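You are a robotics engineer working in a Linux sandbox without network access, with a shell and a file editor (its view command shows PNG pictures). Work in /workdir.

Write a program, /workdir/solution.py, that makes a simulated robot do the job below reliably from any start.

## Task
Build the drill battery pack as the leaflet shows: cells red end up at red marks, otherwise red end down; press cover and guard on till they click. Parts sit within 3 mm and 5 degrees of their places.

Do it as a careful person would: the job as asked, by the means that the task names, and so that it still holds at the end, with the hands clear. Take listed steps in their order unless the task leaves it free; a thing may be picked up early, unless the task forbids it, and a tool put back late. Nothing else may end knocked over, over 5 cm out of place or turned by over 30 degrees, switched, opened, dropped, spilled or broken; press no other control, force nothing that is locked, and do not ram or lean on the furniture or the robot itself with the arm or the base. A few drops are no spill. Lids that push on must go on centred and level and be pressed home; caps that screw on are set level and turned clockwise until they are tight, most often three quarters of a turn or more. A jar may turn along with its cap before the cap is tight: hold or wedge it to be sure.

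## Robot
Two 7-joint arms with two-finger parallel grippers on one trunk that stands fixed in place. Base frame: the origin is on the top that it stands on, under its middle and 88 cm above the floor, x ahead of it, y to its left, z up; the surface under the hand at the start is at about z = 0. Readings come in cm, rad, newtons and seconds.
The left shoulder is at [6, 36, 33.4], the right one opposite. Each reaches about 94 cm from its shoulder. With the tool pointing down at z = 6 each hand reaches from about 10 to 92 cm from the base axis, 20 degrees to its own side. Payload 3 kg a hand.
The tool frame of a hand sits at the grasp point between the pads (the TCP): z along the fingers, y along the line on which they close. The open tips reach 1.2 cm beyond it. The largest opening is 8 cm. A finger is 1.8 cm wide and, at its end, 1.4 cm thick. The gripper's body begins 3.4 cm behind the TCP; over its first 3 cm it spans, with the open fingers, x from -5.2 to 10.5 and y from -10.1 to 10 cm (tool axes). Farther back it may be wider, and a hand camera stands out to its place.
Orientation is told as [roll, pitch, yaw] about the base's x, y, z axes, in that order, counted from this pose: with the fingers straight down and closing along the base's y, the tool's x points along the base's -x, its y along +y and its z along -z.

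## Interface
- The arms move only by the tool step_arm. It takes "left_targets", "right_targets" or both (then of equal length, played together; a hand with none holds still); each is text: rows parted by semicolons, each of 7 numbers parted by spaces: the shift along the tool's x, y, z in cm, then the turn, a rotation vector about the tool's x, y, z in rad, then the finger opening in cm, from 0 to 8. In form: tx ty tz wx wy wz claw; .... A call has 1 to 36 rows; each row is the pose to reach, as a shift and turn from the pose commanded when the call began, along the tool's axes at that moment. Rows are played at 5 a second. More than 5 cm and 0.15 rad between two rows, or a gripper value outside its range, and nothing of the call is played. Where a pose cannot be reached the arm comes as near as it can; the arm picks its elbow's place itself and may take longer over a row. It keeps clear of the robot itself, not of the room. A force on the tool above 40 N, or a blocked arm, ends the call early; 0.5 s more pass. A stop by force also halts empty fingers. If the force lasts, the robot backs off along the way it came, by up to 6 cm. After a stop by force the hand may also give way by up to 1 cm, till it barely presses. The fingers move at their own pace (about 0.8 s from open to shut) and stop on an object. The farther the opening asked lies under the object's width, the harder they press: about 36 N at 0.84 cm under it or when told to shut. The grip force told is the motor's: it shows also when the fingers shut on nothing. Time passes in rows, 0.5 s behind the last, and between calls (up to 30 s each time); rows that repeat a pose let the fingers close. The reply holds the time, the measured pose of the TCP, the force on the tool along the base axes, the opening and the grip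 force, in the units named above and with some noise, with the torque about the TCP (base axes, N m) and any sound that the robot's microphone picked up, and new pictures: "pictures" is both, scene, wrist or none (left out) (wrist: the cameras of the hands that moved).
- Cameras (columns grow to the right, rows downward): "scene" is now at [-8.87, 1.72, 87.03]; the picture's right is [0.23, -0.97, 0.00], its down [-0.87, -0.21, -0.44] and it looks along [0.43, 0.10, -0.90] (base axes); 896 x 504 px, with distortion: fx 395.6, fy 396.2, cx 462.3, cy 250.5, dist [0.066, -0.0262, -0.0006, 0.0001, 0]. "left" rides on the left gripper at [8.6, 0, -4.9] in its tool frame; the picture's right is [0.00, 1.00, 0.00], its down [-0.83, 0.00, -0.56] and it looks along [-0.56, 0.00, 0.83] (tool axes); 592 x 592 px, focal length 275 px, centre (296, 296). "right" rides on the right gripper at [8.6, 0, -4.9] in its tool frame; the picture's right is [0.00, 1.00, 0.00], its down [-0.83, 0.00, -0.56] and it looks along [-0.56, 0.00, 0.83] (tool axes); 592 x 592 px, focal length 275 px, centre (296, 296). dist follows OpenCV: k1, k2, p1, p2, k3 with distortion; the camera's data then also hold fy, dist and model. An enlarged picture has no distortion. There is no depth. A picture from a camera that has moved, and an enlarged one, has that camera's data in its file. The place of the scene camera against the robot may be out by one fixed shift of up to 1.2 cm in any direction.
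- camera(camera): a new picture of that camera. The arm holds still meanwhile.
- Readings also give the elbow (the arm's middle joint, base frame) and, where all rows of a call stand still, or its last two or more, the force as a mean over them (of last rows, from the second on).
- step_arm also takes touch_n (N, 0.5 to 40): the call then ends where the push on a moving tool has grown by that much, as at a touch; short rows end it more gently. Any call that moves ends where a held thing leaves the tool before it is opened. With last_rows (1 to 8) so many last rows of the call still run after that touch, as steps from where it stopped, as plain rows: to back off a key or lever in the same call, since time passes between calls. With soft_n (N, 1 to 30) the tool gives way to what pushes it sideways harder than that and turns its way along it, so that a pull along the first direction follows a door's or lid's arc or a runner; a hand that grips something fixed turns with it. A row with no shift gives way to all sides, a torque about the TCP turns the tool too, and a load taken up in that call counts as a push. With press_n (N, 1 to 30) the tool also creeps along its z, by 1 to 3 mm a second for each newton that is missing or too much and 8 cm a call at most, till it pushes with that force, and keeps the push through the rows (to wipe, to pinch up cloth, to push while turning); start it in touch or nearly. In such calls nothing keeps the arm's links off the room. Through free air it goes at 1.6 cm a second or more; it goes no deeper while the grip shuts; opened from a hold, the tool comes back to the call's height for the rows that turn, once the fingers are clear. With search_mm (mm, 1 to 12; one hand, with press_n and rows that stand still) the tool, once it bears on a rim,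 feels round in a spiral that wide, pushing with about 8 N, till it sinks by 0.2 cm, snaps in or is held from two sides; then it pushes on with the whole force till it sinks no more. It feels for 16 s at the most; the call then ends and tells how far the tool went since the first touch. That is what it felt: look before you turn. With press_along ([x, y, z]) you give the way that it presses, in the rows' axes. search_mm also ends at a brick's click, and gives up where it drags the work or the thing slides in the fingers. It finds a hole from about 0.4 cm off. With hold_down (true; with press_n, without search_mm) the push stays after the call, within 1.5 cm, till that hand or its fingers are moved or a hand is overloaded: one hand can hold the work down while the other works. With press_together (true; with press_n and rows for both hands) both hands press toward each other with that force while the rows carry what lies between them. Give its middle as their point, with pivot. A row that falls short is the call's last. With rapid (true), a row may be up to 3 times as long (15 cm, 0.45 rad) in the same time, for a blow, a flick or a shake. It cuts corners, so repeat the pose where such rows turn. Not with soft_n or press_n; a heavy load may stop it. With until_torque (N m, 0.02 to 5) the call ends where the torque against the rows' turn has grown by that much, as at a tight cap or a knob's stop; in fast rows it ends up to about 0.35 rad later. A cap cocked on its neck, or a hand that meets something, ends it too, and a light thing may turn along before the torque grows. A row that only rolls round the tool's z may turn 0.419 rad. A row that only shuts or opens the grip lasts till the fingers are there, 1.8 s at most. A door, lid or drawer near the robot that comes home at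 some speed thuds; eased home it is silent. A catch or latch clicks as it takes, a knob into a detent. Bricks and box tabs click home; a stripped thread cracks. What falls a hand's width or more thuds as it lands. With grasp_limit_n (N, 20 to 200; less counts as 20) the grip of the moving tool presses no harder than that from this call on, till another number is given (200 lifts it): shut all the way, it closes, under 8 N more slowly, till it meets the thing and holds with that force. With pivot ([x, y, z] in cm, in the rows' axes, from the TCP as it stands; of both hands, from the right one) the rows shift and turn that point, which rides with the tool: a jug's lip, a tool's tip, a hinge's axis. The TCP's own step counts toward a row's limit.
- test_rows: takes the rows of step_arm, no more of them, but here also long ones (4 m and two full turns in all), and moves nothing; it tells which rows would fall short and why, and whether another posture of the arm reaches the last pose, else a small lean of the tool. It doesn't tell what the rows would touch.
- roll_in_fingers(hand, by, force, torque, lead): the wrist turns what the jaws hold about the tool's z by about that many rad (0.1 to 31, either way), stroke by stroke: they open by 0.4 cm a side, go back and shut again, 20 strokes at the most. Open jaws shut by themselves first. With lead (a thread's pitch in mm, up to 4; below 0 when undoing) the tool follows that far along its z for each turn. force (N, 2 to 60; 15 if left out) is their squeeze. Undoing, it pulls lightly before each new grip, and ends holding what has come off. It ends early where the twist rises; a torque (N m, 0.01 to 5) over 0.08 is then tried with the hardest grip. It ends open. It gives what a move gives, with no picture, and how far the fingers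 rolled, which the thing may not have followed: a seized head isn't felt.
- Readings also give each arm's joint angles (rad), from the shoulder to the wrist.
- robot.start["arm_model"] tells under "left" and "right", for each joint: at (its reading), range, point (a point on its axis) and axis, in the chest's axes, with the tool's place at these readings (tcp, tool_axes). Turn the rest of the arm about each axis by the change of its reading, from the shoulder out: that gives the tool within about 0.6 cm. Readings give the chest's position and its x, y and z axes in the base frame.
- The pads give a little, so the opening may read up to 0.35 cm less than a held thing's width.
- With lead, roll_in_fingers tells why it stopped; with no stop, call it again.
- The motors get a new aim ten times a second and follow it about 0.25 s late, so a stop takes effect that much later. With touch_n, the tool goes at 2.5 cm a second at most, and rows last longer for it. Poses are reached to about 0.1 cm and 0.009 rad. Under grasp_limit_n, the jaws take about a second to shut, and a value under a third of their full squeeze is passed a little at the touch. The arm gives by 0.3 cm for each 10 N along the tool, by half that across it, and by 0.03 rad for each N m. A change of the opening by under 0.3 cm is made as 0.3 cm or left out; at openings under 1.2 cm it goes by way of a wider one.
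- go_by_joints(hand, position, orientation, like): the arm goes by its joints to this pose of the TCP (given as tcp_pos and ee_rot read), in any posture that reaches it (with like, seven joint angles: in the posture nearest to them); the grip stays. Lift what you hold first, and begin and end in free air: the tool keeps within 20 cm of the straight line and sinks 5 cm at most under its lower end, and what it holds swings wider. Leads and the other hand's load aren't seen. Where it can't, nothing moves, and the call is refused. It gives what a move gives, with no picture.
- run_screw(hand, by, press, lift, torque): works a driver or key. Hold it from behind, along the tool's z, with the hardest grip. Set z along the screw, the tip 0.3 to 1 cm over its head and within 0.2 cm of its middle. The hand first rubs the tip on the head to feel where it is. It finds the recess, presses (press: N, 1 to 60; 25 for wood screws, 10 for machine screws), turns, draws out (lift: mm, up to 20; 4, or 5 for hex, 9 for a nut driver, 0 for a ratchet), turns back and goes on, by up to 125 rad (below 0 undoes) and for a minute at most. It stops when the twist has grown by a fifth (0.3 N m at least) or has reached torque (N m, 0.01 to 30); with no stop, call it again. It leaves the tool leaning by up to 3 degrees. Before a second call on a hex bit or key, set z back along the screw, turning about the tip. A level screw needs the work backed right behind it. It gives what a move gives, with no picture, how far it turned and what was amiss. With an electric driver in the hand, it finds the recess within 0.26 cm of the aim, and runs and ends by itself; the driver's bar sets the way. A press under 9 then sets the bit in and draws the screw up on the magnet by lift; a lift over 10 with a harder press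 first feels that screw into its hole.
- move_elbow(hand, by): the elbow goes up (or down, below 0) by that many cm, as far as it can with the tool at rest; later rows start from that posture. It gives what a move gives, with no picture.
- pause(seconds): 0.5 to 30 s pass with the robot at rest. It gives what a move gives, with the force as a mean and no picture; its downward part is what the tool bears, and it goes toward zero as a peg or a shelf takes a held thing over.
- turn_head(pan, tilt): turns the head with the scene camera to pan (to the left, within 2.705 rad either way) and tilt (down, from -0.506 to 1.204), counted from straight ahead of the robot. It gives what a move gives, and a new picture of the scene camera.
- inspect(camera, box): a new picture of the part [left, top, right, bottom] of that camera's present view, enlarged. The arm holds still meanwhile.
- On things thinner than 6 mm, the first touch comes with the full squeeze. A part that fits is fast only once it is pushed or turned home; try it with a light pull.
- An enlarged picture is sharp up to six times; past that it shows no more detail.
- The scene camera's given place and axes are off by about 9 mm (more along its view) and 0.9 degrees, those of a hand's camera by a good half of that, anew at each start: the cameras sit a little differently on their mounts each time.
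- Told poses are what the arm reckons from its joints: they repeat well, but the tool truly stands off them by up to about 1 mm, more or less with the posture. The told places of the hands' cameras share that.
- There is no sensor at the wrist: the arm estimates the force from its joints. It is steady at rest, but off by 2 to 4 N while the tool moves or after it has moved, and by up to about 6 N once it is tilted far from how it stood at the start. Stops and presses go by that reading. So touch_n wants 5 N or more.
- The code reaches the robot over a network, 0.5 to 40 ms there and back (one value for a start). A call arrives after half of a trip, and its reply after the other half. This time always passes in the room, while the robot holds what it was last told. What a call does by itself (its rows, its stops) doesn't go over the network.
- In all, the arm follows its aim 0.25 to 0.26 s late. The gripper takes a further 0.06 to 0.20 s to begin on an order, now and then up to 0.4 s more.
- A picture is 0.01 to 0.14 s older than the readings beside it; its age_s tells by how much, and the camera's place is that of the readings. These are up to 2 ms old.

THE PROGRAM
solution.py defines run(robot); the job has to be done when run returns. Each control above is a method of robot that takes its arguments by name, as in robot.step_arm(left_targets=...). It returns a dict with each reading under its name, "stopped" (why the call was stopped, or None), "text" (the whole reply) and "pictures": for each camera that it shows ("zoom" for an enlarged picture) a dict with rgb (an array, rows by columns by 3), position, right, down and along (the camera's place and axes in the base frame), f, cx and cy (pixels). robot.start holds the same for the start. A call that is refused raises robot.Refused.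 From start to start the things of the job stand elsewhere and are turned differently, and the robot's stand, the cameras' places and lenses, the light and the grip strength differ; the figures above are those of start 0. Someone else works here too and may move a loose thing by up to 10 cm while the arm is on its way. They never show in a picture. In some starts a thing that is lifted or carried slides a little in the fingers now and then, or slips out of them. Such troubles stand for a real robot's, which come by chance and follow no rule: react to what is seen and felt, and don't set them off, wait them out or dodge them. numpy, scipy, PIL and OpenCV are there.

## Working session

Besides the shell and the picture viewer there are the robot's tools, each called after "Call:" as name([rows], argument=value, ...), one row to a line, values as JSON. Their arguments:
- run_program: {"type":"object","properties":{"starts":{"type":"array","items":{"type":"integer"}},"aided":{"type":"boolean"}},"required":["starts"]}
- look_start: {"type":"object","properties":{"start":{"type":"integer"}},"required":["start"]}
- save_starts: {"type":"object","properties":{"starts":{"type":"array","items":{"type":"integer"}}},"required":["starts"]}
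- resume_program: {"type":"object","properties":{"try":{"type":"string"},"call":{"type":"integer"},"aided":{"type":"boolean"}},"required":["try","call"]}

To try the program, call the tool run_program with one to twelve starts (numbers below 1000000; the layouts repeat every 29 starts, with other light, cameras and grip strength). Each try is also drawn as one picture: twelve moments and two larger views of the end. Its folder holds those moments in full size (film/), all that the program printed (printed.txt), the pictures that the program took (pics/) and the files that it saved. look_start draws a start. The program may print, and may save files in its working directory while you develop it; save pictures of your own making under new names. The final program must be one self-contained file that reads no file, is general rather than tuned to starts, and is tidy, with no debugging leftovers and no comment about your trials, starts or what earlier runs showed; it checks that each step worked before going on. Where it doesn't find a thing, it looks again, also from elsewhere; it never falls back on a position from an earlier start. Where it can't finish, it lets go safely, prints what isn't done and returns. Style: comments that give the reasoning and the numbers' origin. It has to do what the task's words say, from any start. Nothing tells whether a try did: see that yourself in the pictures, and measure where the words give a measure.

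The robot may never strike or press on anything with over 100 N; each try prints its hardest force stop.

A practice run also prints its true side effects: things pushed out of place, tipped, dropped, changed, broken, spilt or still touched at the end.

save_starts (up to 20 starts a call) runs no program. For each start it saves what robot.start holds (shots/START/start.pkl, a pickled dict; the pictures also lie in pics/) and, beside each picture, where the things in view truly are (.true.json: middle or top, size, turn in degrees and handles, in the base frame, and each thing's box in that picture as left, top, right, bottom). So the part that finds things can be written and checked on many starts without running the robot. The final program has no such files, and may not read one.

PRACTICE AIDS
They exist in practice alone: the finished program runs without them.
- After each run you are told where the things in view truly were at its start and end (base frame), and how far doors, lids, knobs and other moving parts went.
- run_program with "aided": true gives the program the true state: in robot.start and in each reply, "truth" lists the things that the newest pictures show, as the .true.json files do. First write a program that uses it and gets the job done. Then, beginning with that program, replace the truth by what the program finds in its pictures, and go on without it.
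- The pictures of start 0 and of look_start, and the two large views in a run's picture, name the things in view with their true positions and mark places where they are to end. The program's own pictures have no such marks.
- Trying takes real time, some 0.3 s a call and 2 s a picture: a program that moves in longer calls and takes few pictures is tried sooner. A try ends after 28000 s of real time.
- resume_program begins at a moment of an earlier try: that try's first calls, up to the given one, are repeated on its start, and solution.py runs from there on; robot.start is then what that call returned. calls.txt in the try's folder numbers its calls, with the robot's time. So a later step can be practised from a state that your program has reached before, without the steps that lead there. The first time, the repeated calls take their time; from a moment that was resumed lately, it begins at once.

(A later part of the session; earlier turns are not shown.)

```bash
cd /workdir && cat src/e_plan.py
```

```text
# ---------------------------------------------------------------- planning

# A way to hold a part: its pose in the tool frame, its width between the pads, how much wider the
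# fingers open to take it, and a cost.
Hold = namedtuple('Hold', 'frame width gap cost')
Hold.opening = property(lambda hold: min(hold.width + hold.gap, 8))
# A pose of one arm for taking or leaving a part.
Stand = namedtuple('Stand', 'cost arm hold tool joints')
NOWHERE = Stand(np.inf, None, None, None, None)
# Which part to move, and the stands at which that begins and ends.
Route = namedtuple('Route', 'cost part pick place')

CELL_GRIP = 2.2                     # room for the fingertips along a cell: half its length, and less than stands out of a pocket
# Gaps. With the narrow one a finger fits between the two rows of cells, the loose one spans the
# guard's diagonal, and the full one opens the hand all the way.
NARROW, WIDE, LOOSE, FULL = 0.6, 1.4, 2.6, 8
PITCHES = (0, 0.25, -0.25, -0.35, 0.45, -0.45, 0.65, 0.75)
# Costs for keeping none, one, two, ... of the chart's margins.
FINGER_COSTS = np.array([np.inf, 1.5, 0.6, 0.1, 0, 0])
HAND_COSTS = np.array([np.inf, 6, 3, 1, 0.3, 0])
HANDOVER_COST, DETOUR_COST, WORST_COST = 2.5, 3, 30
SHOVE_COST = 20                     # a shoved part may turn instead of moving, so any cheaper route goes first
# A finger that pushes a part starts this far short of it. A shove moves it by once or twice the width of the box on the hand.
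RUN_UP, SHOVES = 0.5, (3.5, 7.0)


def tip_depth(pitch):
    """How far the fingertips' lowest edge lies under the TCP, with 0.25 to spare."""
    return TIP * np.cos(pitch) + 0.9 * abs(np.sin(pitch)) + 0.25


def cell_hold(red_free, lean=0.0, offset=0.0, grip=CELL_GRIP):
    """A cell held by one end; the other end leans this far from the tool's z, away from the camera."""
    frame = turn(y=-lean) @ shift(offset, 0, CELL_HALF - grip + tip_depth(lean)) @ turn(x=0 if red_free else PI)
    return Hold(frame, 2 * CELL_R, WIDE, 0.0)


def holds(part):
    """The ways to hold a part as it lies. Leaning gains reach and room; a deep grip outlasts a slide."""
    if part.kind == 'cell' and part.upright:
        ways = [cell_hold(part.frame[2, 2] < 0, lean)._replace(cost=4 * lean ** 2 + 2 * (lean < 0))
                for lean in (0, 0.25, -0.2, 0.45, 0.65)]
    elif part.kind == 'cell':
        ways = [cell_hold(red_free, PI / 2 - pitch, tip_depth(pitch) - CELL_R + rise, grip)
                ._replace(cost=2 * pitch ** 2 + 4 * rise + 2 * (CELL_GRIP - grip))
                for pitch, rise, grip, red_free in product((0, 0.15, 0.25, 0.32, 0.36, 0.4, 0.44, 0.6, 0.8), (0, 0.3),
                                                           (CELL_GRIP, 1.9, 1.6), (False, True))]
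    else:
        x, half, _, low, high, _ = SHAPES[part.kind][-1]    # the tower, the chimney or the guard itself
        rises = (0, 0.35, 0.6) if part.kind == 'guard' else (0,)
        ways = [Hold(inverse(tool_pose((x, 0, max(high - 2, low + tip_depth(pitch)) + rise), quarter * PI / 2, pitch)),
                     2 * half[1 - quarter % 2], WIDE, 4 * pitch ** 2 + 4 * rise)
                for pitch, rise, quarter in product(PITCHES, rises, range(4))]
    extra = {NARROW: 3, LOOSE: 3, FULL: 4} if part.kind == 'guard' or part.kind == 'cell' and not part.upright else {NARROW: 3}
    return ways + [way._replace(gap=gap, cost=way.cost + cost) for gap, cost in extra.items() for way in ways]


def spun(frame, count):
    return [frame @ turn(z=2 * PI * k / count) for k in range(count)]


def alike(part, hold):
    """The poses as which a part can be taken from above with this hold, and their costs.

    A cell looks the same in many. And fingers that are wide apart may come down askew or off to
    one side, where the hand has more room, since they turn and sweep a light part as they close.
    """
    ways = [(part.frame, 0)]
    if part.kind == 'cell' and part.upright:
        ways = [(frame, 0) for frame in spun(part.frame, 24)]
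    elif part.kind == 'cell':
        level = part.frame @ turn(z=np.arctan2(-part.frame[2, 1], -part.frame[2, 0]))   # its x points down
        ways = ([(level @ turn(x=yaw), 6 * yaw ** 2) for yaw in (0.2, -0.2, 0.4, -0.4)] if hold.gap == LOOSE else
                [(level @ turn(z=roll), 0) for roll in (0, 0.08, -0.08)])
    elif part.kind == 'guard' and hold.gap >= LOOSE:    # far askew, it would jam on two corners and spring out later
        level = shift(*apply(part.frame, (0, 0, GUARD_TOP / 2))) @ shift(z=-GUARD_TOP / 2)
        ways = [(level @ turn(z=heading(part.frame) + yaw), 24 * yaw ** 2) for yaw in np.linspace(-0.6, 0.6, 13)]
    if hold.gap == FULL:
        aside = ((hold.opening - hold.width) / 2 - RUN_UP) * hold.frame[1, :3]          # along the tool's y
        ways = [(frame @ shift(*share * aside), cost) for frame, cost in ways for share in (0.6, -0.6, 1, -1)]
    return zip(*ways)


def stand_costs(tools, opening, chart):
    """The costs of poses of the tool for coming close to things."""
    return (FINGER_COSTS[chart.room(apply_all(tools, finger_points(opening)), 0)]
            + HAND_COSTS[chart.room(apply_all(tools, HAND_POINTS))])


def best_stand(arm, hold, frames, opening, chart, limit=WORST_COST, avoid=(), extras=0):
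    """The cheapest clear and reachable pose with the held part at one of the frames, which may cost extras.

    Room is quick to look up and postures are slow to find, so the search goes in the order of
    room and ends where no later pose can gain 0.4 on the best one.
    """
    tools = np.reshape(frames, (-1, 4, 4)) @ inverse(hold.frame)
    span = np.linalg.norm(apply_all(tools, arm.flange[None])[:, 0] - arm.pivots[0], axis=1)
    possible = (span < 86) & (tools[:, 2, 2] < 0.9)     # stretched out, the arm spans 86 to its flange
    tools, span = tools[possible], span[possible]
    if not len(tools):
        return NOWHERE
    costs = (stand_costs(tools, opening, chart) + arm.crowding(tools) + np.broadcast_to(extras, possible.shape)[possible]
             + 4 * np.maximum(tools[:, 2, 2], 0)                                # pointing up, the wrist hangs low
             + 0.1 * (1 - tools[:, :3, 0] @ arm.aim[:3, 0]))                    # a short turn is quicker
    for side, tried in avoid:                           # after a failure, another turn of the hand, and then the other arm
        if side == arm.side:
            costs += 5 * (np.linalg.norm((tools - tried) * (5, 5, 5, 1), axis=(1, 2)) < 2.5)
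            costs += 2 * (np.linalg.norm(tools[:, :3, 3] - tried[:3, 3], axis=1) < 4)
    best = NOWHERE
    for k in np.argsort(costs + 0.01 * abs(span - 50)):
        if costs[k] + 0.4 > min(best.cost, limit):
            break
        joints = arm.posture(tools[k], chart=chart)
        if joints is None:
            continue
        # Close to the shoulder, the way straight up can be harder on the arm than the pose itself.
        line = [joints]
        for rise in (7, 16, 25) if span[k] < 35 else ():
            line.append(None if line[-1] is None else arm.posture(shift(z=rise) @ tools[k], line[-1]))
        cost = costs[k] + (np.inf if line[-1] is None else arm.strain(np.array(line)).max())
        if cost < min(best.cost, limit):
            best = Stand(cost, arm, hold, tools[k], joints)
    return best


def other_end(hold):
    """How the second hand holds a cell that it has taken by the free end."""
    return cell_hold(hold.frame[:3, 2] @ hold.frame[:3, 3] < 0)


def best_route(arms, scene, parts, goals, avoid, limit=WORST_COST, exact=True):
    """The cheapest route of one of the parts to one of the goals, or None.

    If the two stands are of different arms, the part is a cell and changes hands in between.
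    """
    chart, best, places = Chart(scene), None, {}

    def place_for(arm, hold):
        key = arm.side, hold.frame.round(3).tobytes()
        if key not in places:
            places[key] = best_stand(arm, hold, goals, hold.width + NARROW / 2, chart)
        return places[key]

    def serves(part, hold):
        # The guard is too small to show its lean in the fingers, so for the pack it is taken level and square.
        return not exact or part.kind != 'guard' or part.frame[2, 2] > 0.997 and hold.gap < LOOSE

    parts = sorted(parts, key=lambda part: length(part.frame[:2, 3] - scene.case[:2, 3]))
    options = [(hold.cost + HANDOVER_COST * (giver is not taker), part, hold, giver, taker)
               for part in parts for hold in holds(part) for giver, taker in product(arms, arms)
               if serves(part, hold) and (giver is taker or part.kind == 'cell')]
    for cost, part, hold, giver, taker in sorted(options, key=lambda option: option[0]):
        if cost + 0.4 > limit:
            break
        place = place_for(taker, hold if giver is taker else other_end(hold))
        cost += place.cost
        if cost + 0.4 < limit:
            frames, extras = alike(part, hold)
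            pick = best_stand(giver, hold, frames, hold.opening, chart, limit - cost, avoid, extras)
            if pick.arm:
                limit = cost + pick.cost
                best = Route(limit, part, pick, place)
    return best


def shoves(arms, scene, part, avoid):
    """The stands from which one finger of the open hand can push a part aside, each with the way it goes.

    The hand is then off to one side, and higher than in a grip, the more so as it rolls onto that
    finger. So it keeps clear of what hangs over the part.
    """
    if part.kind == 'guard':
        ways = spun(shift(*apply(part.frame, (0, 0, GUARD_TOP / 2))) @ turn(z=heading(scene.case)), 12)
    elif part.kind == 'cell' and not part.upright:      # it rolls across its axis
        ways = spun(shift(*part.frame[:3, 3]) @ turn(z=np.arctan2(part.frame[1, 2], part.frame[0, 2])), 2)
    else:
        return []
    chart, found = Chart(scene, [part]), []
    for way in ways:                                    # the push goes along its y
        body = apply(inverse(way) @ part.frame, skin(part.kind, 0.8))
        # The fingertip's lowest corner pushes, best low down and at the part's middle. A finger's
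        # face lies 4 from the hand's middle, and its back 5.4.
        options = list(product((0, 0.8, -0.8), (-0.5, -0.15, 0.2), ((4, 0), (4, 0.3), (-5.4, 0)), (0, PI), PITCHES))
        tools = np.array([way @ shift(x, body[:, 1].min() - RUN_UP, z) @ turn(x=roll) @ tool_pose((0, face, 0), yaw, pitch)
                          @ shift(0.9 * np.sign(pitch), 0, -TIP) for x, z, (face, roll), yaw, pitch in options])
        costs, worst = np.array([0.5 * abs(x) + z + 0.5 + 2 * roll for x, z, (_, roll), _, _ in options]), 0
        for distance in np.arange(0, RUN_UP + max(SHOVES) + 0.1, 0.5):
            moved = shift(*distance * way[:3, 1])
            worst = np.maximum(worst, stand_costs(moved @ tools, 8, chart))
            if distance - RUN_UP in SHOVES and chart.room(apply(moved @ way, 0.5 * body), 0):     # the part needs room too
                easy = tools[costs + worst < (costs + worst).min() + 0.5]
                stand = min((best_stand(arm, Hold(np.eye(4), 8, 0, 0), easy, 8, chart, avoid=avoid) for arm in arms),
                            key=lambda each: each.cost)
                if stand.arm:
                    found.append((stand._replace(cost=max(stand.cost, (costs + worst).min())), (distance - RUN_UP) * way[:3, 1]))
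    return found


def meetings(giver, taker, chart):
    """Pairs of stands, the easiest first, at which the taker has the free end of the giver's cell."""
    hold = other_end(giver.hold)
    body = cKDTree(apply(inverse(giver.hold.frame), HAND_POINTS))
    rolls = [roll for roll in (0, PI)                   # the fingers stay parallel and the hands 1.5 cm apart
             if body.query(apply(turn(z=roll) @ inverse(hold.frame), HAND_POINTS))[0].min() > 1.5]
    # The cell's free end points across to the taker's side, midway between the two arms.
    across = np.sign(taker.pivots[0, 1]) * np.sign(giver.hold.frame[:3, 2] @ giver.hold.frame[:3, 3])
    found = []
    for slope, slant, (x, z) in product((0, 0.5, -0.5), (0, 0.5, -0.5), ((38, 30), (34, 32))):
        if sum(give.cost + take.cost < 2.5 for give, take in found) > 3:
            break
        for frame in spun(shift(x, 0, z) @ turn(z=slant) @ turn(x=slope - across * PI / 2), 8):
            give = best_stand(giver, giver.hold, [frame], 4, chart, 5)
            if give.arm:
                take = best_stand(taker, hold, [frame @ turn(z=roll) for roll in rolls], 4, chart, 5)
                if take.arm:
                    found.append((give, take))
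    return sorted(found, key=lambda pair: pair[0].cost + pair[1].cost)


def free_spots(arms, scene, part, lying=False):
    """Poses for a part on level wood, where a hand can take it again, turned this way or that."""
    chart = Chart(scene, [part])
    grid = apply(at_height(scene.case, 0), block((-40, 44), (-6, 22), (0, 0), 1.5))
    axes = turn(z=heading(scene.case))
    half = np.add(SHAPES[part.kind][0][1], 0.5 if part.kind in ('plate', 'cover') else 1.3)
    plan = grid[:, None] + apply(axes, block((-half[0], half[0]), (-half[1], half[1]), (0.3, 0.3), 0.8))
    on_board = scene.inside(BOARD, plan)
    grid[:, 2] = BOARD_TOP * on_board.any(1)
    plan[..., 2] += grid[:, 2:]
    grid = grid[(chart.room(plan, 0) > 1) & (on_board.all(1) == on_board.any(1))]
    turns = [np.array([shift(*spot) for spot in grid]) @ way @ tool_pose((0, 0, tip_depth(0))) for way in spun(axes, 4)]
    costs = np.minimum([stand_costs(tools, 5, chart) + np.min([arm.crowding(tools) for arm in arms], 0) for tools in turns], 3)
    costs = 3 * costs.min(0) + costs.sum(0) + np.linalg.norm(grid[:, :2] - (36, 5), axis=1) / 15    # midway between the arms
    spots = []
    for spot in grid[np.argsort(costs)]:
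        if len(spots) < 4 and all(length(spot - other) > 5 for other in spots):
            spots.append(spot)
    if part.kind == 'cell':
        rests = [shift(z=CELL_HALF), shift(z=CELL_HALF) @ turn(x=PI)] + [shift(z=CELL_R) @ turn(y=PI / 2)] * lying
        return [frame @ rest for spot in spots for frame in spun(shift(*spot), 8) for rest in rests]
    return [frame for spot in spots for frame in spun(shift(*spot) @ axes, 4 if part.kind == 'guard' else 2)]
```

```bash
cd /workdir && cat src/f_job.py
```

```text
# ---------------------------------------------------------------- the job

# Heights of the parts' frames in the finished pack, over the case's top face.
SEATS = {'cell': 0.15, 'plate': 2.3, 'cover': -1.1, 'guard': 6.1}
# How far over its seat a part is measured in the hand: clear of the pack even if it has slid and tipped.
HOVERS = {'cell': 6, 'plate': 5, 'cover': 11, 'guard': 3}
# A part that stops higher than this over its seat has caught on a rim.
CAUGHT = {'cell': 0.5, 'plate': 0.35, 'cover': 0.9, 'guard': 0.9}
TOUCH = 8                           # N; the force reading wanders by up to 4 N while the tool moves
FAR_SIDE = 54                       # behind this x stand tall machines with levers, so swings stay short of it

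# Where the hands look from: x and y from the case's middle, z, yaw, pitch. Close-ups of the case
# from three sides calibrate the camera; wide views from both long sides of the board show the parts,
# and slanting ones from its two ends show how high the things behind it are.
FIRST_LOOKS = {'left': [(38, 19, 28, 0, 0.4), (38, 5, 34, 0, 0.4), (38, 32, 38, 0, 0.4)],
               'right': [(36, 2, 30, 0, 0.3), (36, -15, 34, 0, 0.3), (36, 20, 34, 0, 0.3)]}
CLOSE_UPS = {'left': [(9, -5, 17, 0, 0.5), (6, -6, 20, -PI / 2, 0), (7, -3, 20, -PI, 0)],
             'right': [(6, -7, 14, 0, 0.6), (3.6, 0.4, 16, PI / 2, 0), (-0.8, 0, 16, PI, 0)]}
WIDE_VIEWS = {'left': [(13, 24, 34, -PI, 0.1), (10, 34, 38, -0.7 * PI, 0.2), (8, 28, 36, 0, 0.4), (1, 27, 46, 0, 0.45)],
              'right': [(13, 13, 30, PI, 0.1), (11.5, -5, 30, PI, 0), (10, -26, 30, 0.8 * PI, 0), (0, -22, 38, 0, 0.45),
                        (-2, 8, 38, 0, 0.45)]}
TOP_VIEW = (6, 0, 20, 0, 0.6)       # at this pitch the camera looks straight down


class Lost(Trouble):
    """A part is not where it was thought to be."""


class Job:
    def __init__(self, robot):
        self.robot = robot
        self.arms = self.right, self.left = Arm(robot, 'right'), Arm(robot, 'left')
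        self.scene, self.red_up = None, {}              # red_up tells each pocket's mark, by (column, row)
        self.avoid = []                                 # grips that went wrong
        self.unclicked = []                             # parts that are in place but have not clicked

    def other(self, arm):
        return self.left if arm is self.right else self.right

    # -- getting about

    def glide(self, arm, *goals, **options):
        arrived = arm.glide(*goals, **options)
        self.check_load(arm)
        return arrived

    def check_load(self, arm):
        if arm.load and arm.opening < arm.hold.width - 0.7:
            part, arm.load = arm.load, None
            raise Lost(f'the {part.kind} slipped out of the {arm.side} hand')

    def outfit(self, arm):
        """Points on a hand and on its load, which may have slid, in the tool frame."""
        if not arm.load:
            return np.r_[HAND_POINTS, finger_points(arm.grip)]
        load = apply(arm.hold.frame, skin(arm.load.kind, 0.8))
        return np.r_[HAND_POINTS, finger_points(arm.hold.width), load + (0, 0, 1.5)]

    def swing_over(self, arm, goal, joints=None):
        """Lifts the hand and swings it above the goal at the lowest clear height; returns whether there is one."""
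        other, points = self.other(arm), self.outfit(arm)
        chart = Chart(self.scene, [arm.load, other.load]) if self.scene else None
        beside = cKDTree(apply(other.tool, self.outfit(other)))
        refused = set()
        for needed, height in product((4, 2), (16, 22, 30, 40)):
            start, end = (at_height(each, max(each[2, 3], height)) for each in (arm.aim, goal))
            first, last = arm.posture(start, arm.joints), arm.posture(end, joints)
            if first is None or last is None or height in refused:
                continue
            path = np.linspace(first, last, 3 + int(14 * abs(last - first).max()))
            tools = arm.forward(path)[0]
            swept = apply_all(tools, points)
            under_way = np.linalg.norm(tools[:, None, :2, 3] - tools[[0, -1], :2, 3], axis=2).min(1) > 12
            if (swept[under_way, :, 0] > FAR_SIDE).any():
                continue
            if chart and min(chart.room(swept).min(), chart.room(arm.link_points(path)).min() + 3) < needed:
                continue
            if beside.query(swept.reshape(-1, 3), distance_upper_bound=2)[0].min() < 2:
                continue
            arm.parked = False
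            if start[2, 3] > arm.aim[2, 3] + 0.3 and not self.glide(arm, start, pace=4):
                raise Trouble(f'the {arm.side} hand was stopped on its way up')
            arrived = arm.swing(end, last)
            self.check_load(arm)
            if arrived:
                return True
            if arrived is not None:
                raise Lost(f'the {arm.side} hand was stopped on its way')
            refused.add(height)
        return False

    def travel(self, arm, goal, joints=None):
        """Brings the hand above the goal. Where one swing would go too wide, it does its turning close to the robot."""
        hub = 34, 0.45 * arm.pivots[0, 1], 38
        stops = [(pose(hub, arm.aim[:3, :3]), arm.joints), (pose(hub, goal[:3, :3]), joints), (pose(hub, DOWN), None)]
        while not self.swing_over(arm, goal, joints):
            if not stops:
                raise Trouble(f'the {arm.side} hand has no clear way')
            self.swing_over(arm, *stops.pop(0))

    def park(self, arm):
        """Takes an arm high up and out to its own side."""
        if not arm.parked:
            self.travel(arm, tool_pose((28, 1.55 * arm.pivots[0, 1], 48)))
            arm.parked = True

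    # -- looking

    def visit(self, arm, spot, origin, lift=0):
        """Goes to a looking place; returns whether it could."""
        x, y, z, yaw, pitch = spot
        self.park(self.other(arm))
        try:
            self.travel(arm, tool_pose((origin[0] + x, origin[1] + y, z + lift), yaw, pitch))
        except Trouble:
            return False
        return True

    def calibrate(self, arm, lift):
        """Finds the case, and from it the camera's mount and white balance. Returns the wide views taken.

        The close-ups give the mount's place. Its roll shows best in the wide views, which lie far apart.
        """
        for spot in FIRST_LOOKS[arm.side]:
            if arm.case is None and self.visit(arm, spot, (0, 0), lift):
                first = arm.look()
                arm.case = find_case(first, (spot[0] - 6, spot[1]), 30)
        if arm.case is None:
            raise Trouble('the case is nowhere to be seen')
        sightings, misses = [], []

        def sight(view):
            rough = find_case(view, arm.case[:2, 3], 10)
            if rough is not None:
                seen, share = fit_part([view], 'case', rough, [1, 1, 1, 0.1, 0.1, 0.1], (0.5, 0.25, 0.12, 0.08))
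                if share > 0.7:
                    sightings.append((view, inverse(view.frame) @ seen))
                    arm.case, miss = calibrate(arm.camera, sightings)
                    misses.append(miss)
            return view

        sight(first)
        close = [sight(arm.look(apply(arm.case, block((-9, 9), (-5, 5), (0, 0), 20))))
                 for spot in CLOSE_UPS[arm.side] if self.visit(arm, spot, arm.case[:2, 3], lift)]
        wide = [first] + [sight(view) for view in self.look_around(arm, lift)]
        if len(close) < 2 or len(sightings) < 4 or misses[-1] > 0.12:
            raise Trouble(f'the {arm.side} camera could not be calibrated')
        colours = mark_colours(close, arm.case)
        self.red_up = {pocket: green < 0.6 * red for pocket, (red, green, _) in colours.items()}
        white = np.median([colour for pocket, colour in colours.items() if not self.red_up[pocket]], axis=0)
        arm.camera.balance = np.float32(white.mean() / white)
        return wide

    def look_around(self, arm, lift):
        return [arm.look() for spot in WIDE_VIEWS[arm.side] if self.visit(arm, spot, arm.case[:2, 3], lift)]

    def survey(self, lift):
        """The first look at everything. The start pictures count too."""
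        for arm in self.arms:
            arm.case, arm.camera = None, Camera()
        views = [arm.view(self.robot.start['pictures'][arm.side]) for arm in self.arms
                 if length(arm.tool[:3, 3] - self.robot.start[arm.side + '_tcp_pos']) < 0.01]
        for arm in self.arms:                           # straight back, away from the machines
            if arm.aim[0, 3] > 40:
                arm.glide(shift(x=38 - arm.aim[0, 3]) @ arm.aim, pace=4)
        for arm in (self.left, self.right):
            views += self.calibrate(arm, lift)
        self.scene = Scene(self.right.case)
        self.find_parts(views, [])

    def find_parts(self, views, known):
        """Finds the loose parts anew, other than the known ones; returns whether none is missing."""
        scene = self.scene
        scene.parts = list(known)
        for kind, count in COUNTS.items():
            scene.find(views, kind, count - sum(part.kind == kind for part in [*scene.packed.values(), *known]))
        scene.carve(views)
        return len(scene.parts) + len(scene.packed) == sum(COUNTS.values())

    def check_cells(self):
        """Sees from above which pockets are filled rightly, and returns the cells that are upside down."""
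        arm, wrong = self.right, []
        if not self.visit(arm, TOP_VIEW, arm.case[:2, 3]):
            raise Trouble('the case cannot be looked into')
        views = [arm.look(apply(arm.case, block((-9, 9), (-5, 5), (0, 3), 20)))]
        for pocket, red_up in self.red_up.items():
            seat = self.seats(pocket)[0]
            upright = shift(*seat[:3, 3])
            # Each end shows its colour in a ring between its contact and its rim. Blur takes up to half of the thin green one.
            green, red = (shown(views, apply(upright, ring((radius + CELL_R) / 2, CELL_HALF)), colour) > 0.3
                          for radius, colour in zip(CONTACT_R, ('green', 'red')))
            self.scene.packed.pop(pocket, None)
            if red if red_up else green:
                self.scene.packed[pocket] = Part('cell', seat)
            elif red or green:
                wrong.append(Part('cell', seat @ turn(x=PI)))
        return wrong

    def look_again(self, failures):
        """A new survey, from a little higher each time. The second arm joins in if a part is missing or trouble lasts."""
        wrong = [] if 'plate' in self.scene.packed else self.check_cells()
        views = []
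        for arm in self.arms:
            views += self.look_around(arm, 2 * (failures - 1))
            if self.find_parts(views, wrong) and failures < 2:
                break

    def find_held(self, viewer, holder):
        """Measures where the holder's part sits in its fingers, for it may have slid and tipped.

        Returns whether the part could be made out.
        """
        kind, tool, held = holder.load.kind, holder.tool, holder.hold.frame
        points = apply(tool @ held, skin(kind, 0.8))
        view = viewer.look(np.r_[points + 1, points - (1, 1, 2)])
        reaches = (0.6, 0.3, 0.15, 0.08)
        # Pads that hold it well leave it free only to move along their faces. Mostly it has not moved at all.
        fits = [fit_part([view], kind, tool @ held, [0.5, 0.08, 0.5, 0.01, 0.2, 0.01], reaches[first:], tool[:3, :3])
                for first in (2, 0)]
        best = fits[int(fits[1][1] > fits[0][1] + 0.02)]
        for sag, across, pivot, along in product((0, 0.15, -0.15), (0, 0.7, -0.7), (0, 0.25, -0.25), (0, 0.7, 1.4)):
            if best[1] < 0.75:
                guess = tool @ turn(x=sag, y=pivot) @ shift(across, 0, along) @ held
                fit = fit_part([view], kind, guess, [0.5, 0.3, 0.5, 0.1, 0.2, 0.03], reaches, tool[:3, :3])
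                best = max(best, fit, key=lambda each: each[1])
        if best[1] > 0.5:
            holder.hold = holder.hold._replace(frame=inverse(tool) @ best[0])
        return best[1] > 0.5

    # -- taking and leaving

    def reach(self, part, stand):
        """Looks at a part from just above, in case it has been moved, and brings the fingers down beside it."""
        arm, hold = stand.arm, stand.hold
        self.park(self.other(arm))
        self.travel(arm, shift(z=6) @ stand.tool, stand.joints)
        arm.grip = hold.opening
        if not arm.glide(shift(z=6) @ stand.tool, hold=1):
            raise Trouble(f'the {arm.side} hand did not get above the {part.kind}')
        view = arm.look()
        frame, share = self.scene.refit(view, part)
        if share < 0.5 or length(frame[:3, 3] - part.frame[:3, 3]) > 0.9:
            raise Lost(f'the {part.kind} is not where it was')
        taken = frame @ inverse(part.frame) @ stand.tool @ hold.frame
        part.frame = frame
        self.scene.carve([view])
        stand = best_stand(arm, hold, [taken], arm.grip, Chart(self.scene))
        if not stand.arm or not arm.can_glide(shift(z=5) @ stand.tool, stand.tool):
            raise Trouble(f'there is no room to take the {part.kind} this way')
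        if not arm.glide(shift(z=5) @ stand.tool, stand.tool, pace=1, hold=1, touch_n=TOUCH):
            raise Lost(f'the {arm.side} hand touched something on its way to the {part.kind}')

    def shove(self, part, stand, move):
        """Pushes a part aside, slowly so that it does not roll on."""
        arm = stand.arm
        self.avoid.append((arm.side, stand.tool))
        self.reach(part, stand)
        start, way = arm.aim, unit(move)
        arm.glide(shift(*move + way * RUN_UP) @ start, pace=0.25, hold=1, touch_n=TOUCH)
        part.frame = shift(*way * max((arm.tool - start)[:3, 3] @ way - RUN_UP, 0)) @ part.frame
        if not arm.glide(shift(*-way) @ arm.aim, shift(*-way) @ shift(z=6) @ arm.aim, pace=1):
            raise Lost(f'the {arm.side} hand did not get clear of the {part.kind}')
        self.avoid.pop()

    def grasp(self, arm, part, hold):
        arm.set_grip(0)
        over = 0.2                                      # the pads give, so the opening reads low rather than high
        if part.kind == 'guard' and hold.gap >= LOOSE:  # it may stay askew, up to its diagonal, and slip square later
            hold, over = hold._replace(width=2 * min(GUARD_HALF)), 1.6
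        elif part.kind == 'guard' and abs(arm.opening - hold.width) > 0.22:
            # Its sides differ by only 0.4, so the fingers tell better than a picture which they have.
            hold = hold._replace(frame=hold.frame @ turn(z=PI / 2), width=2 * sum(GUARD_HALF) - hold.width)
        if not -0.4 < arm.opening - hold.width < over:
            arm.set_grip(hold.opening)
            raise Lost(f'the {arm.side} hand did not get hold of the {part.kind}')
        arm.load, arm.hold = part, hold

    def let_go(self, arm, retreat, gap):
        part, arm.load = arm.load, None
        part.frame = arm.tool @ arm.hold.frame
        arm.set_grip(max(arm.hold.width, arm.opening) + gap)
        if not arm.glide(retreat, pace=2):
            raise Lost(f'the {arm.side} hand did not get clear of the {part.kind}')

    def hand_over(self, giver):
        """Passes a cell to the other hand, which takes it by its free end."""
        taker, part = self.other(giver), giver.load
        for give, take in meetings(giver, taker, Chart(self.scene, [part]))[:8]:
            try:
                self.park(taker)
                self.travel(giver, give.tool, give.joints)
                self.travel(taker, take.tool @ shift(z=-7), take.joints)
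                break
            except Lost:
                raise
            except Trouble:
                continue
        else:
            raise Trouble('the hands cannot meet')
        taker.grip = take.hold.opening
        if not (self.glide(giver, give.tool) and taker.glide(take.tool @ shift(z=-5), hold=1)):
            raise Trouble('the hands did not meet')
        planned = give.tool @ giver.hold.frame
        if not self.find_held(taker, giver):
            taker.glide(take.tool @ shift(z=-7))
            raise Trouble(f'the cell cannot be made out in the {giver.side} hand')
        tool = giver.tool @ giver.hold.frame @ inverse(planned) @ take.tool
        try:
            if not taker.glide(tool @ shift(z=-3), tool, pace=0.6, hold=1, touch_n=TOUCH):
                raise Trouble('the taking hand touched something')
            self.grasp(taker, part, take.hold)
        except Trouble:
            taker.glide(tool @ shift(z=-7))
            raise
        self.let_go(giver, giver.aim @ shift(z=-7), WIDE)
        self.park(giver)

    def bring_above(self, arm, goals, hover, exact=True):
        """Carries the load over the best of the goals and returns the tool's pose for setting it there."""
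        kind, chart = arm.load.kind, Chart(self.scene, [arm.load])
        trim = arm.case @ inverse(self.scene.case)      # each arm has its own small errors of place

        def plan(frames):
            # The last 0.3 cm are left to touch, so fingertips that come a little low are no obstacle.
            stand = best_stand(arm, arm.hold, shift(z=0.3) @ frames, arm.hold.width + NARROW / 2, chart)
            if not stand.arm:
                raise Trouble(f'the {arm.side} hand has no room to set the {kind} down')
            return stand._replace(tool=shift(z=-0.3) @ stand.tool)

        self.park(self.other(arm))
        stand = plan(np.array(goals))
        self.travel(arm, shift(z=hover) @ stand.tool, stand.joints)
        for _ in range(3):                              # a part that hangs loosely tips again when it is righted
            above = shift(z=hover) @ trim @ stand.tool
            if not self.glide(arm, at_height(above, max(arm.aim[2, 3], above[2, 3])), above):
                raise Trouble(f'the {arm.side} hand did not get the {kind} above its place')
            if not self.find_held(arm, arm) and exact:
                raise Trouble(f'the {kind} cannot be made out in the {arm.side} hand')
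            last, stand = stand, plan((stand.tool @ stand.hold.frame)[None])
            if length(between(last.tool, stand.tool) * (1, 1, 1, 8, 8, 8)) < 0.6:
                return trim @ stand.tool
        raise Trouble(f'the {kind} does not stay put in the {arm.side} hand')

    def lower(self, arm, tool):
        """Lowers the load to a pose of the tool, or until it touches; returns how far above it stopped."""
        self.glide(arm, at_height(tool, arm.aim[2, 3] - 0.5), shift(z=-0.15) @ tool, pace=0.45, touch_n=TOUCH)
        return arm.tool[2, 3] - tool[2, 3]

    def set_aside(self, arm, goals):
        """Sets the load down on bare wood."""
        if self.lower(arm, self.bring_above(arm, goals, 5, exact=False)) > 0.9:
            raise Trouble(f'the {arm.load.kind} met something before it was down')
        self.let_go(arm, shift(z=5) @ arm.aim, WIDE)

    def seats(self, step):
        """The poses of a part that finish a step."""
        case = self.scene.case
        if step in self.red_up:
            column, row = step
            return spun(case @ shift(column * PITCH, row * ROW, SEATS['cell']) @ turn(x=0 if self.red_up[step] else PI), 4)
        if step == 'guard':
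            return spun(case @ shift(TOWER_X, 0, SEATS[step]), 2)
        return [case @ shift(z=SEATS[step])]

    def fit_in(self, arm, step):
        """Lowers the load into its seat by touch, feeling for the way in where it catches."""
        part, clicks = arm.load, arm.clicks
        for _ in range(3):
            tool = self.bring_above(arm, self.seats(step), HOVERS[part.kind])
            if self.lower(arm, tool) > CAUGHT[part.kind]:
                arm.push(10, 3, search_mm=3)
                self.check_load(arm)
            if arm.tool[2, 3] - tool[2, 3] < CAUGHT[part.kind]:
                break
        else:
            raise Trouble(f'the {part.kind} does not go in')
        fast = step in ('cover', 'guard') and self.press_home(arm, clicks)
        self.let_go(arm, at_height(arm.aim, max(16, arm.aim[2, 3] + 6)), NARROW)
        if part.kind != 'cell' and not fast:            # the cells are looked at together
            self.confirm(arm, part)
        self.scene.parts.remove(part)
        self.scene.packed[step] = Part(part.kind, self.seats(step)[0])
        if step in ('cover', 'guard') and not fast:
            self.unclicked.append(step)
            self.press_on_top(step)

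    def press_home(self, arm, clicks):
        """Presses harder and harder until there is one more click than so many; returns whether there is."""
        for force in (20, 30, 30):
            if arm.clicks == clicks:
                arm.push(force, 8)
        if arm.clicks == clicks:                        # 30 N is the most to be asked for; each further mm adds 3 N
            arm.glide(shift(z=-0.25) @ arm.aim, pace=0.05, hold=3)
        arm.push(3, 8)                                  # else the hand would spring down when it lets go
        return arm.clicks > clicks

    def press_on_top(self, kind):
        """Presses a part home with shut fingertips, which cannot slide along it as a grip can."""
        x, top = (-1, COVER_TOP) if kind == 'cover' else (0, GUARD_TOP)     # beside the cover's chimney
        spot = self.scene.packed[kind].frame @ tool_pose((x, 0, top + TIP + 3))
        chart = Chart(self.scene)
        stand = min((best_stand(arm, Hold(np.eye(4), 0, 0, 0), spun(spot, 4), 0, chart) for arm in self.arms),
                    key=lambda each: each.cost)
        if not stand.arm:
            raise Trouble(f'no hand can press on the {kind}')
        arm, clicks = stand.arm, stand.arm.clicks
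        self.park(self.other(arm))
        self.travel(arm, stand.tool, stand.joints)
        arm.set_grip(0)
        fast = arm.glide(stand.tool) and self.lower(arm, shift(z=-3) @ stand.tool) < 1.5 and self.press_home(arm, clicks)
        arm.glide(shift(z=3) @ stand.tool)
        if not fast:
            raise Trouble(f'the {kind} does not click')
        self.unclicked.remove(kind)

    def confirm(self, arm, part):
        """Looks whether a part that has been let go sits at its place, rather than on a pin or a rim."""
        seat, view = arm.case @ inverse(self.scene.case) @ self.seats(part.kind)[0], arm.look()
        frame, share = seat, 0.0
        for rise, lean in ((0, 0), (1, 0), (0.5, 0.07), (0.5, -0.07), (2, 0)):
            if share < 0.7:
                fit = fit_part([view], part.kind, seat @ shift(z=rise) @ turn(y=lean), [0.3, 0.3, 0.3, 0.05, 0.05, 0.05],
                               (0.6, 0.3, 0.15, 0.1))
                frame, share = max((frame, share), fit, key=lambda each: each[1])
        if share < 0.5 and shown([view], apply(seat, probes(part.kind, -0.3)), SHAPES[part.kind][0][5]) < 0.3:
            raise Lost(f'the {part.kind} is not on the pack')
        if share > 0.6 and length(between(seat, frame) * (1, 1, 1, 5, 5, 5)) > CAUGHT[part.kind] + 0.15:
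            part.frame = frame
            raise Trouble(f'the {part.kind} sits askew')

    # -- the steps

    def fetch(self, route):
        """Takes a route's part into the hand that is to set it down, and returns that arm."""
        _, part, pick, place = route
        self.avoid.append((pick.arm.side, pick.tool))
        self.reach(part, pick)
        self.grasp(pick.arm, part, pick.hold)
        if place.arm is not pick.arm:
            self.hand_over(pick.arm)
        self.avoid.pop()
        return place.arm

    def plan(self, scene, parts, step, limit=WORST_COST):
        """The best route for a step, or None; and the free spots, if it first leads to one of those.

        Only the guard is easier to take for such a detour, as any grip will do for it then.
        """
        direct = best_route(self.arms, scene, parts, self.seats(step), self.avoid, limit)
        limit = (direct.cost if direct else limit) - DETOUR_COST
        if limit > 0 and (step == 'guard' or not direct):
            spots = free_spots(self.arms, scene, parts[0])
            aside = best_route(self.arms, scene, parts, spots, self.avoid, limit, exact=False)
            if aside:
                return aside._replace(cost=aside.cost + DETOUR_COST), spots
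        return direct, None

    def plan_shove(self, parts, step, limit):
        """The best shove after which a step costs less than the limit, the shove included, or None."""
        best = None
        for part in parts:
            frame = part.frame
            for stand, move in shoves(self.arms, self.scene, part, self.avoid):
                part.frame = shift(*move) @ frame
                route, _ = self.plan(self.scene, [part], step, limit - stand.cost)
                part.frame = frame
                if route:
                    best, limit = (part, stand, move), stand.cost + route.cost
        return best

    def free_guard(self):
        """Moves the guard to an open spot beforehand, if the covered pack would stand in the hand's way."""
        guards = [part for part in self.scene.parts if part.kind == 'guard']
        if guards:
            later = copy(self.scene)
            later.packed = {**later.packed, 'cover': Part('cover', self.seats('cover')[0])}
            spots = free_spots(self.arms, later, guards[0])
            later.parts = guards
            route, _ = self.plan(later, guards, 'guard')
            limit = (route.cost if route else WORST_COST) - DETOUR_COST - 1     # it has to gain something
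            route = best_route(self.arms, self.scene, guards, spots, self.avoid, limit, exact=False)
            if route:
                self.set_aside(self.fetch(route), spots)

    def do(self, step):
        """Puts one part into the pack. One that lies awkwardly is first shoved aside or set down better."""
        kind = 'cell' if step in self.red_up else step
        for _ in range(5):
            parts = [part for part in self.scene.parts if part.kind == kind]
            if not parts:
                raise Lost(f'there is no {kind} to be seen')
            parts = [part for part in parts if self.scene.inside(JIG, part.frame[:3, 3], -1)] or parts  # those are in the way
            route, spots = self.plan(self.scene, parts, step)
            cost = route.cost if route else WORST_COST
            shove = self.plan_shove(parts, step, cost) if cost > SHOVE_COST else None
            if shove:
                self.shove(*shove)
            elif not route:
                raise Lost(f'no hand can take the {kind}')
            elif spots:
                self.set_aside(self.fetch(route), spots)
            else:
                return self.fit_in(self.fetch(route), step)
        raise Trouble(f'the {kind} cannot be brought to the pack')

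    def steps_left(self):
        """The leaflet's steps that are not done: back row, front row, plate, cover, guard."""
        back = int(np.sign(self.scene.case[0, 1]))      # the row that is farther from the robot
        steps = [(column, row) for row in (back, -back) for column in range(-2, 3)] + ['plate', 'cover', 'guard']
        return [step for step in steps if step not in self.scene.packed]

    def build(self):
        """Works through the steps. After a trouble, what is held is put down and what is lost is looked for."""
        failures, lost = 0, False
        for _ in range(60):                             # the 13 steps, with plenty of repeats
            try:
                if not self.scene:
                    self.survey(2 * failures)
                for arm in self.arms:
                    if arm.load:
                        self.set_aside(arm, free_spots(self.arms, self.scene, arm.load, lying=True))
                if lost:
                    self.look_again(failures)
                    lost = False
                if self.steps_left()[0] == 'plate':
                    if self.check_cells() or self.steps_left()[0] != 'plate':
                        raise Lost('a cell is not in its pocket as marked')
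                    if failures < 4:
                        self.free_guard()
                self.do(self.steps_left()[0])
                failures = 0
            except (Trouble, self.robot.Refused) as trouble:
                failures, lost = failures + 1, bool(self.scene) and (lost or isinstance(trouble, Lost))
                print(f'Trouble: {trouble}.')
            if failures == 8 or self.scene and not self.steps_left():
                break

    def withdraw(self, arm):
        """Leaves the hand empty and clear. A part that is still held goes down on whatever is under it."""
        try:
            if arm.load:
                start = arm.aim
                self.lower(arm, at_height(start, TIP))
                self.let_go(arm, start, WIDE)
            self.park(arm)
        except (Trouble, self.robot.Refused) as trouble:
            print(f'Trouble: {trouble}.')

    def report(self):
        if not self.scene:
            return 'Not done: the whole pack.'
        left = self.steps_left()
        cells = sum(step in self.red_up for step in left)
        missing = ([f'{cells} of the cells'] * (cells > 0) + [f'the {step}' for step in left[cells:]]
                   + [f"the {kind}'s click" for kind in self.unclicked])
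        return f"Not done: {', '.join(missing)}." if missing else 'The pack is built.'


def run(robot):
    job = Job(robot)
    job.build()
    for arm in job.arms:
        job.withdraw(arm)
    print(job.report())
```

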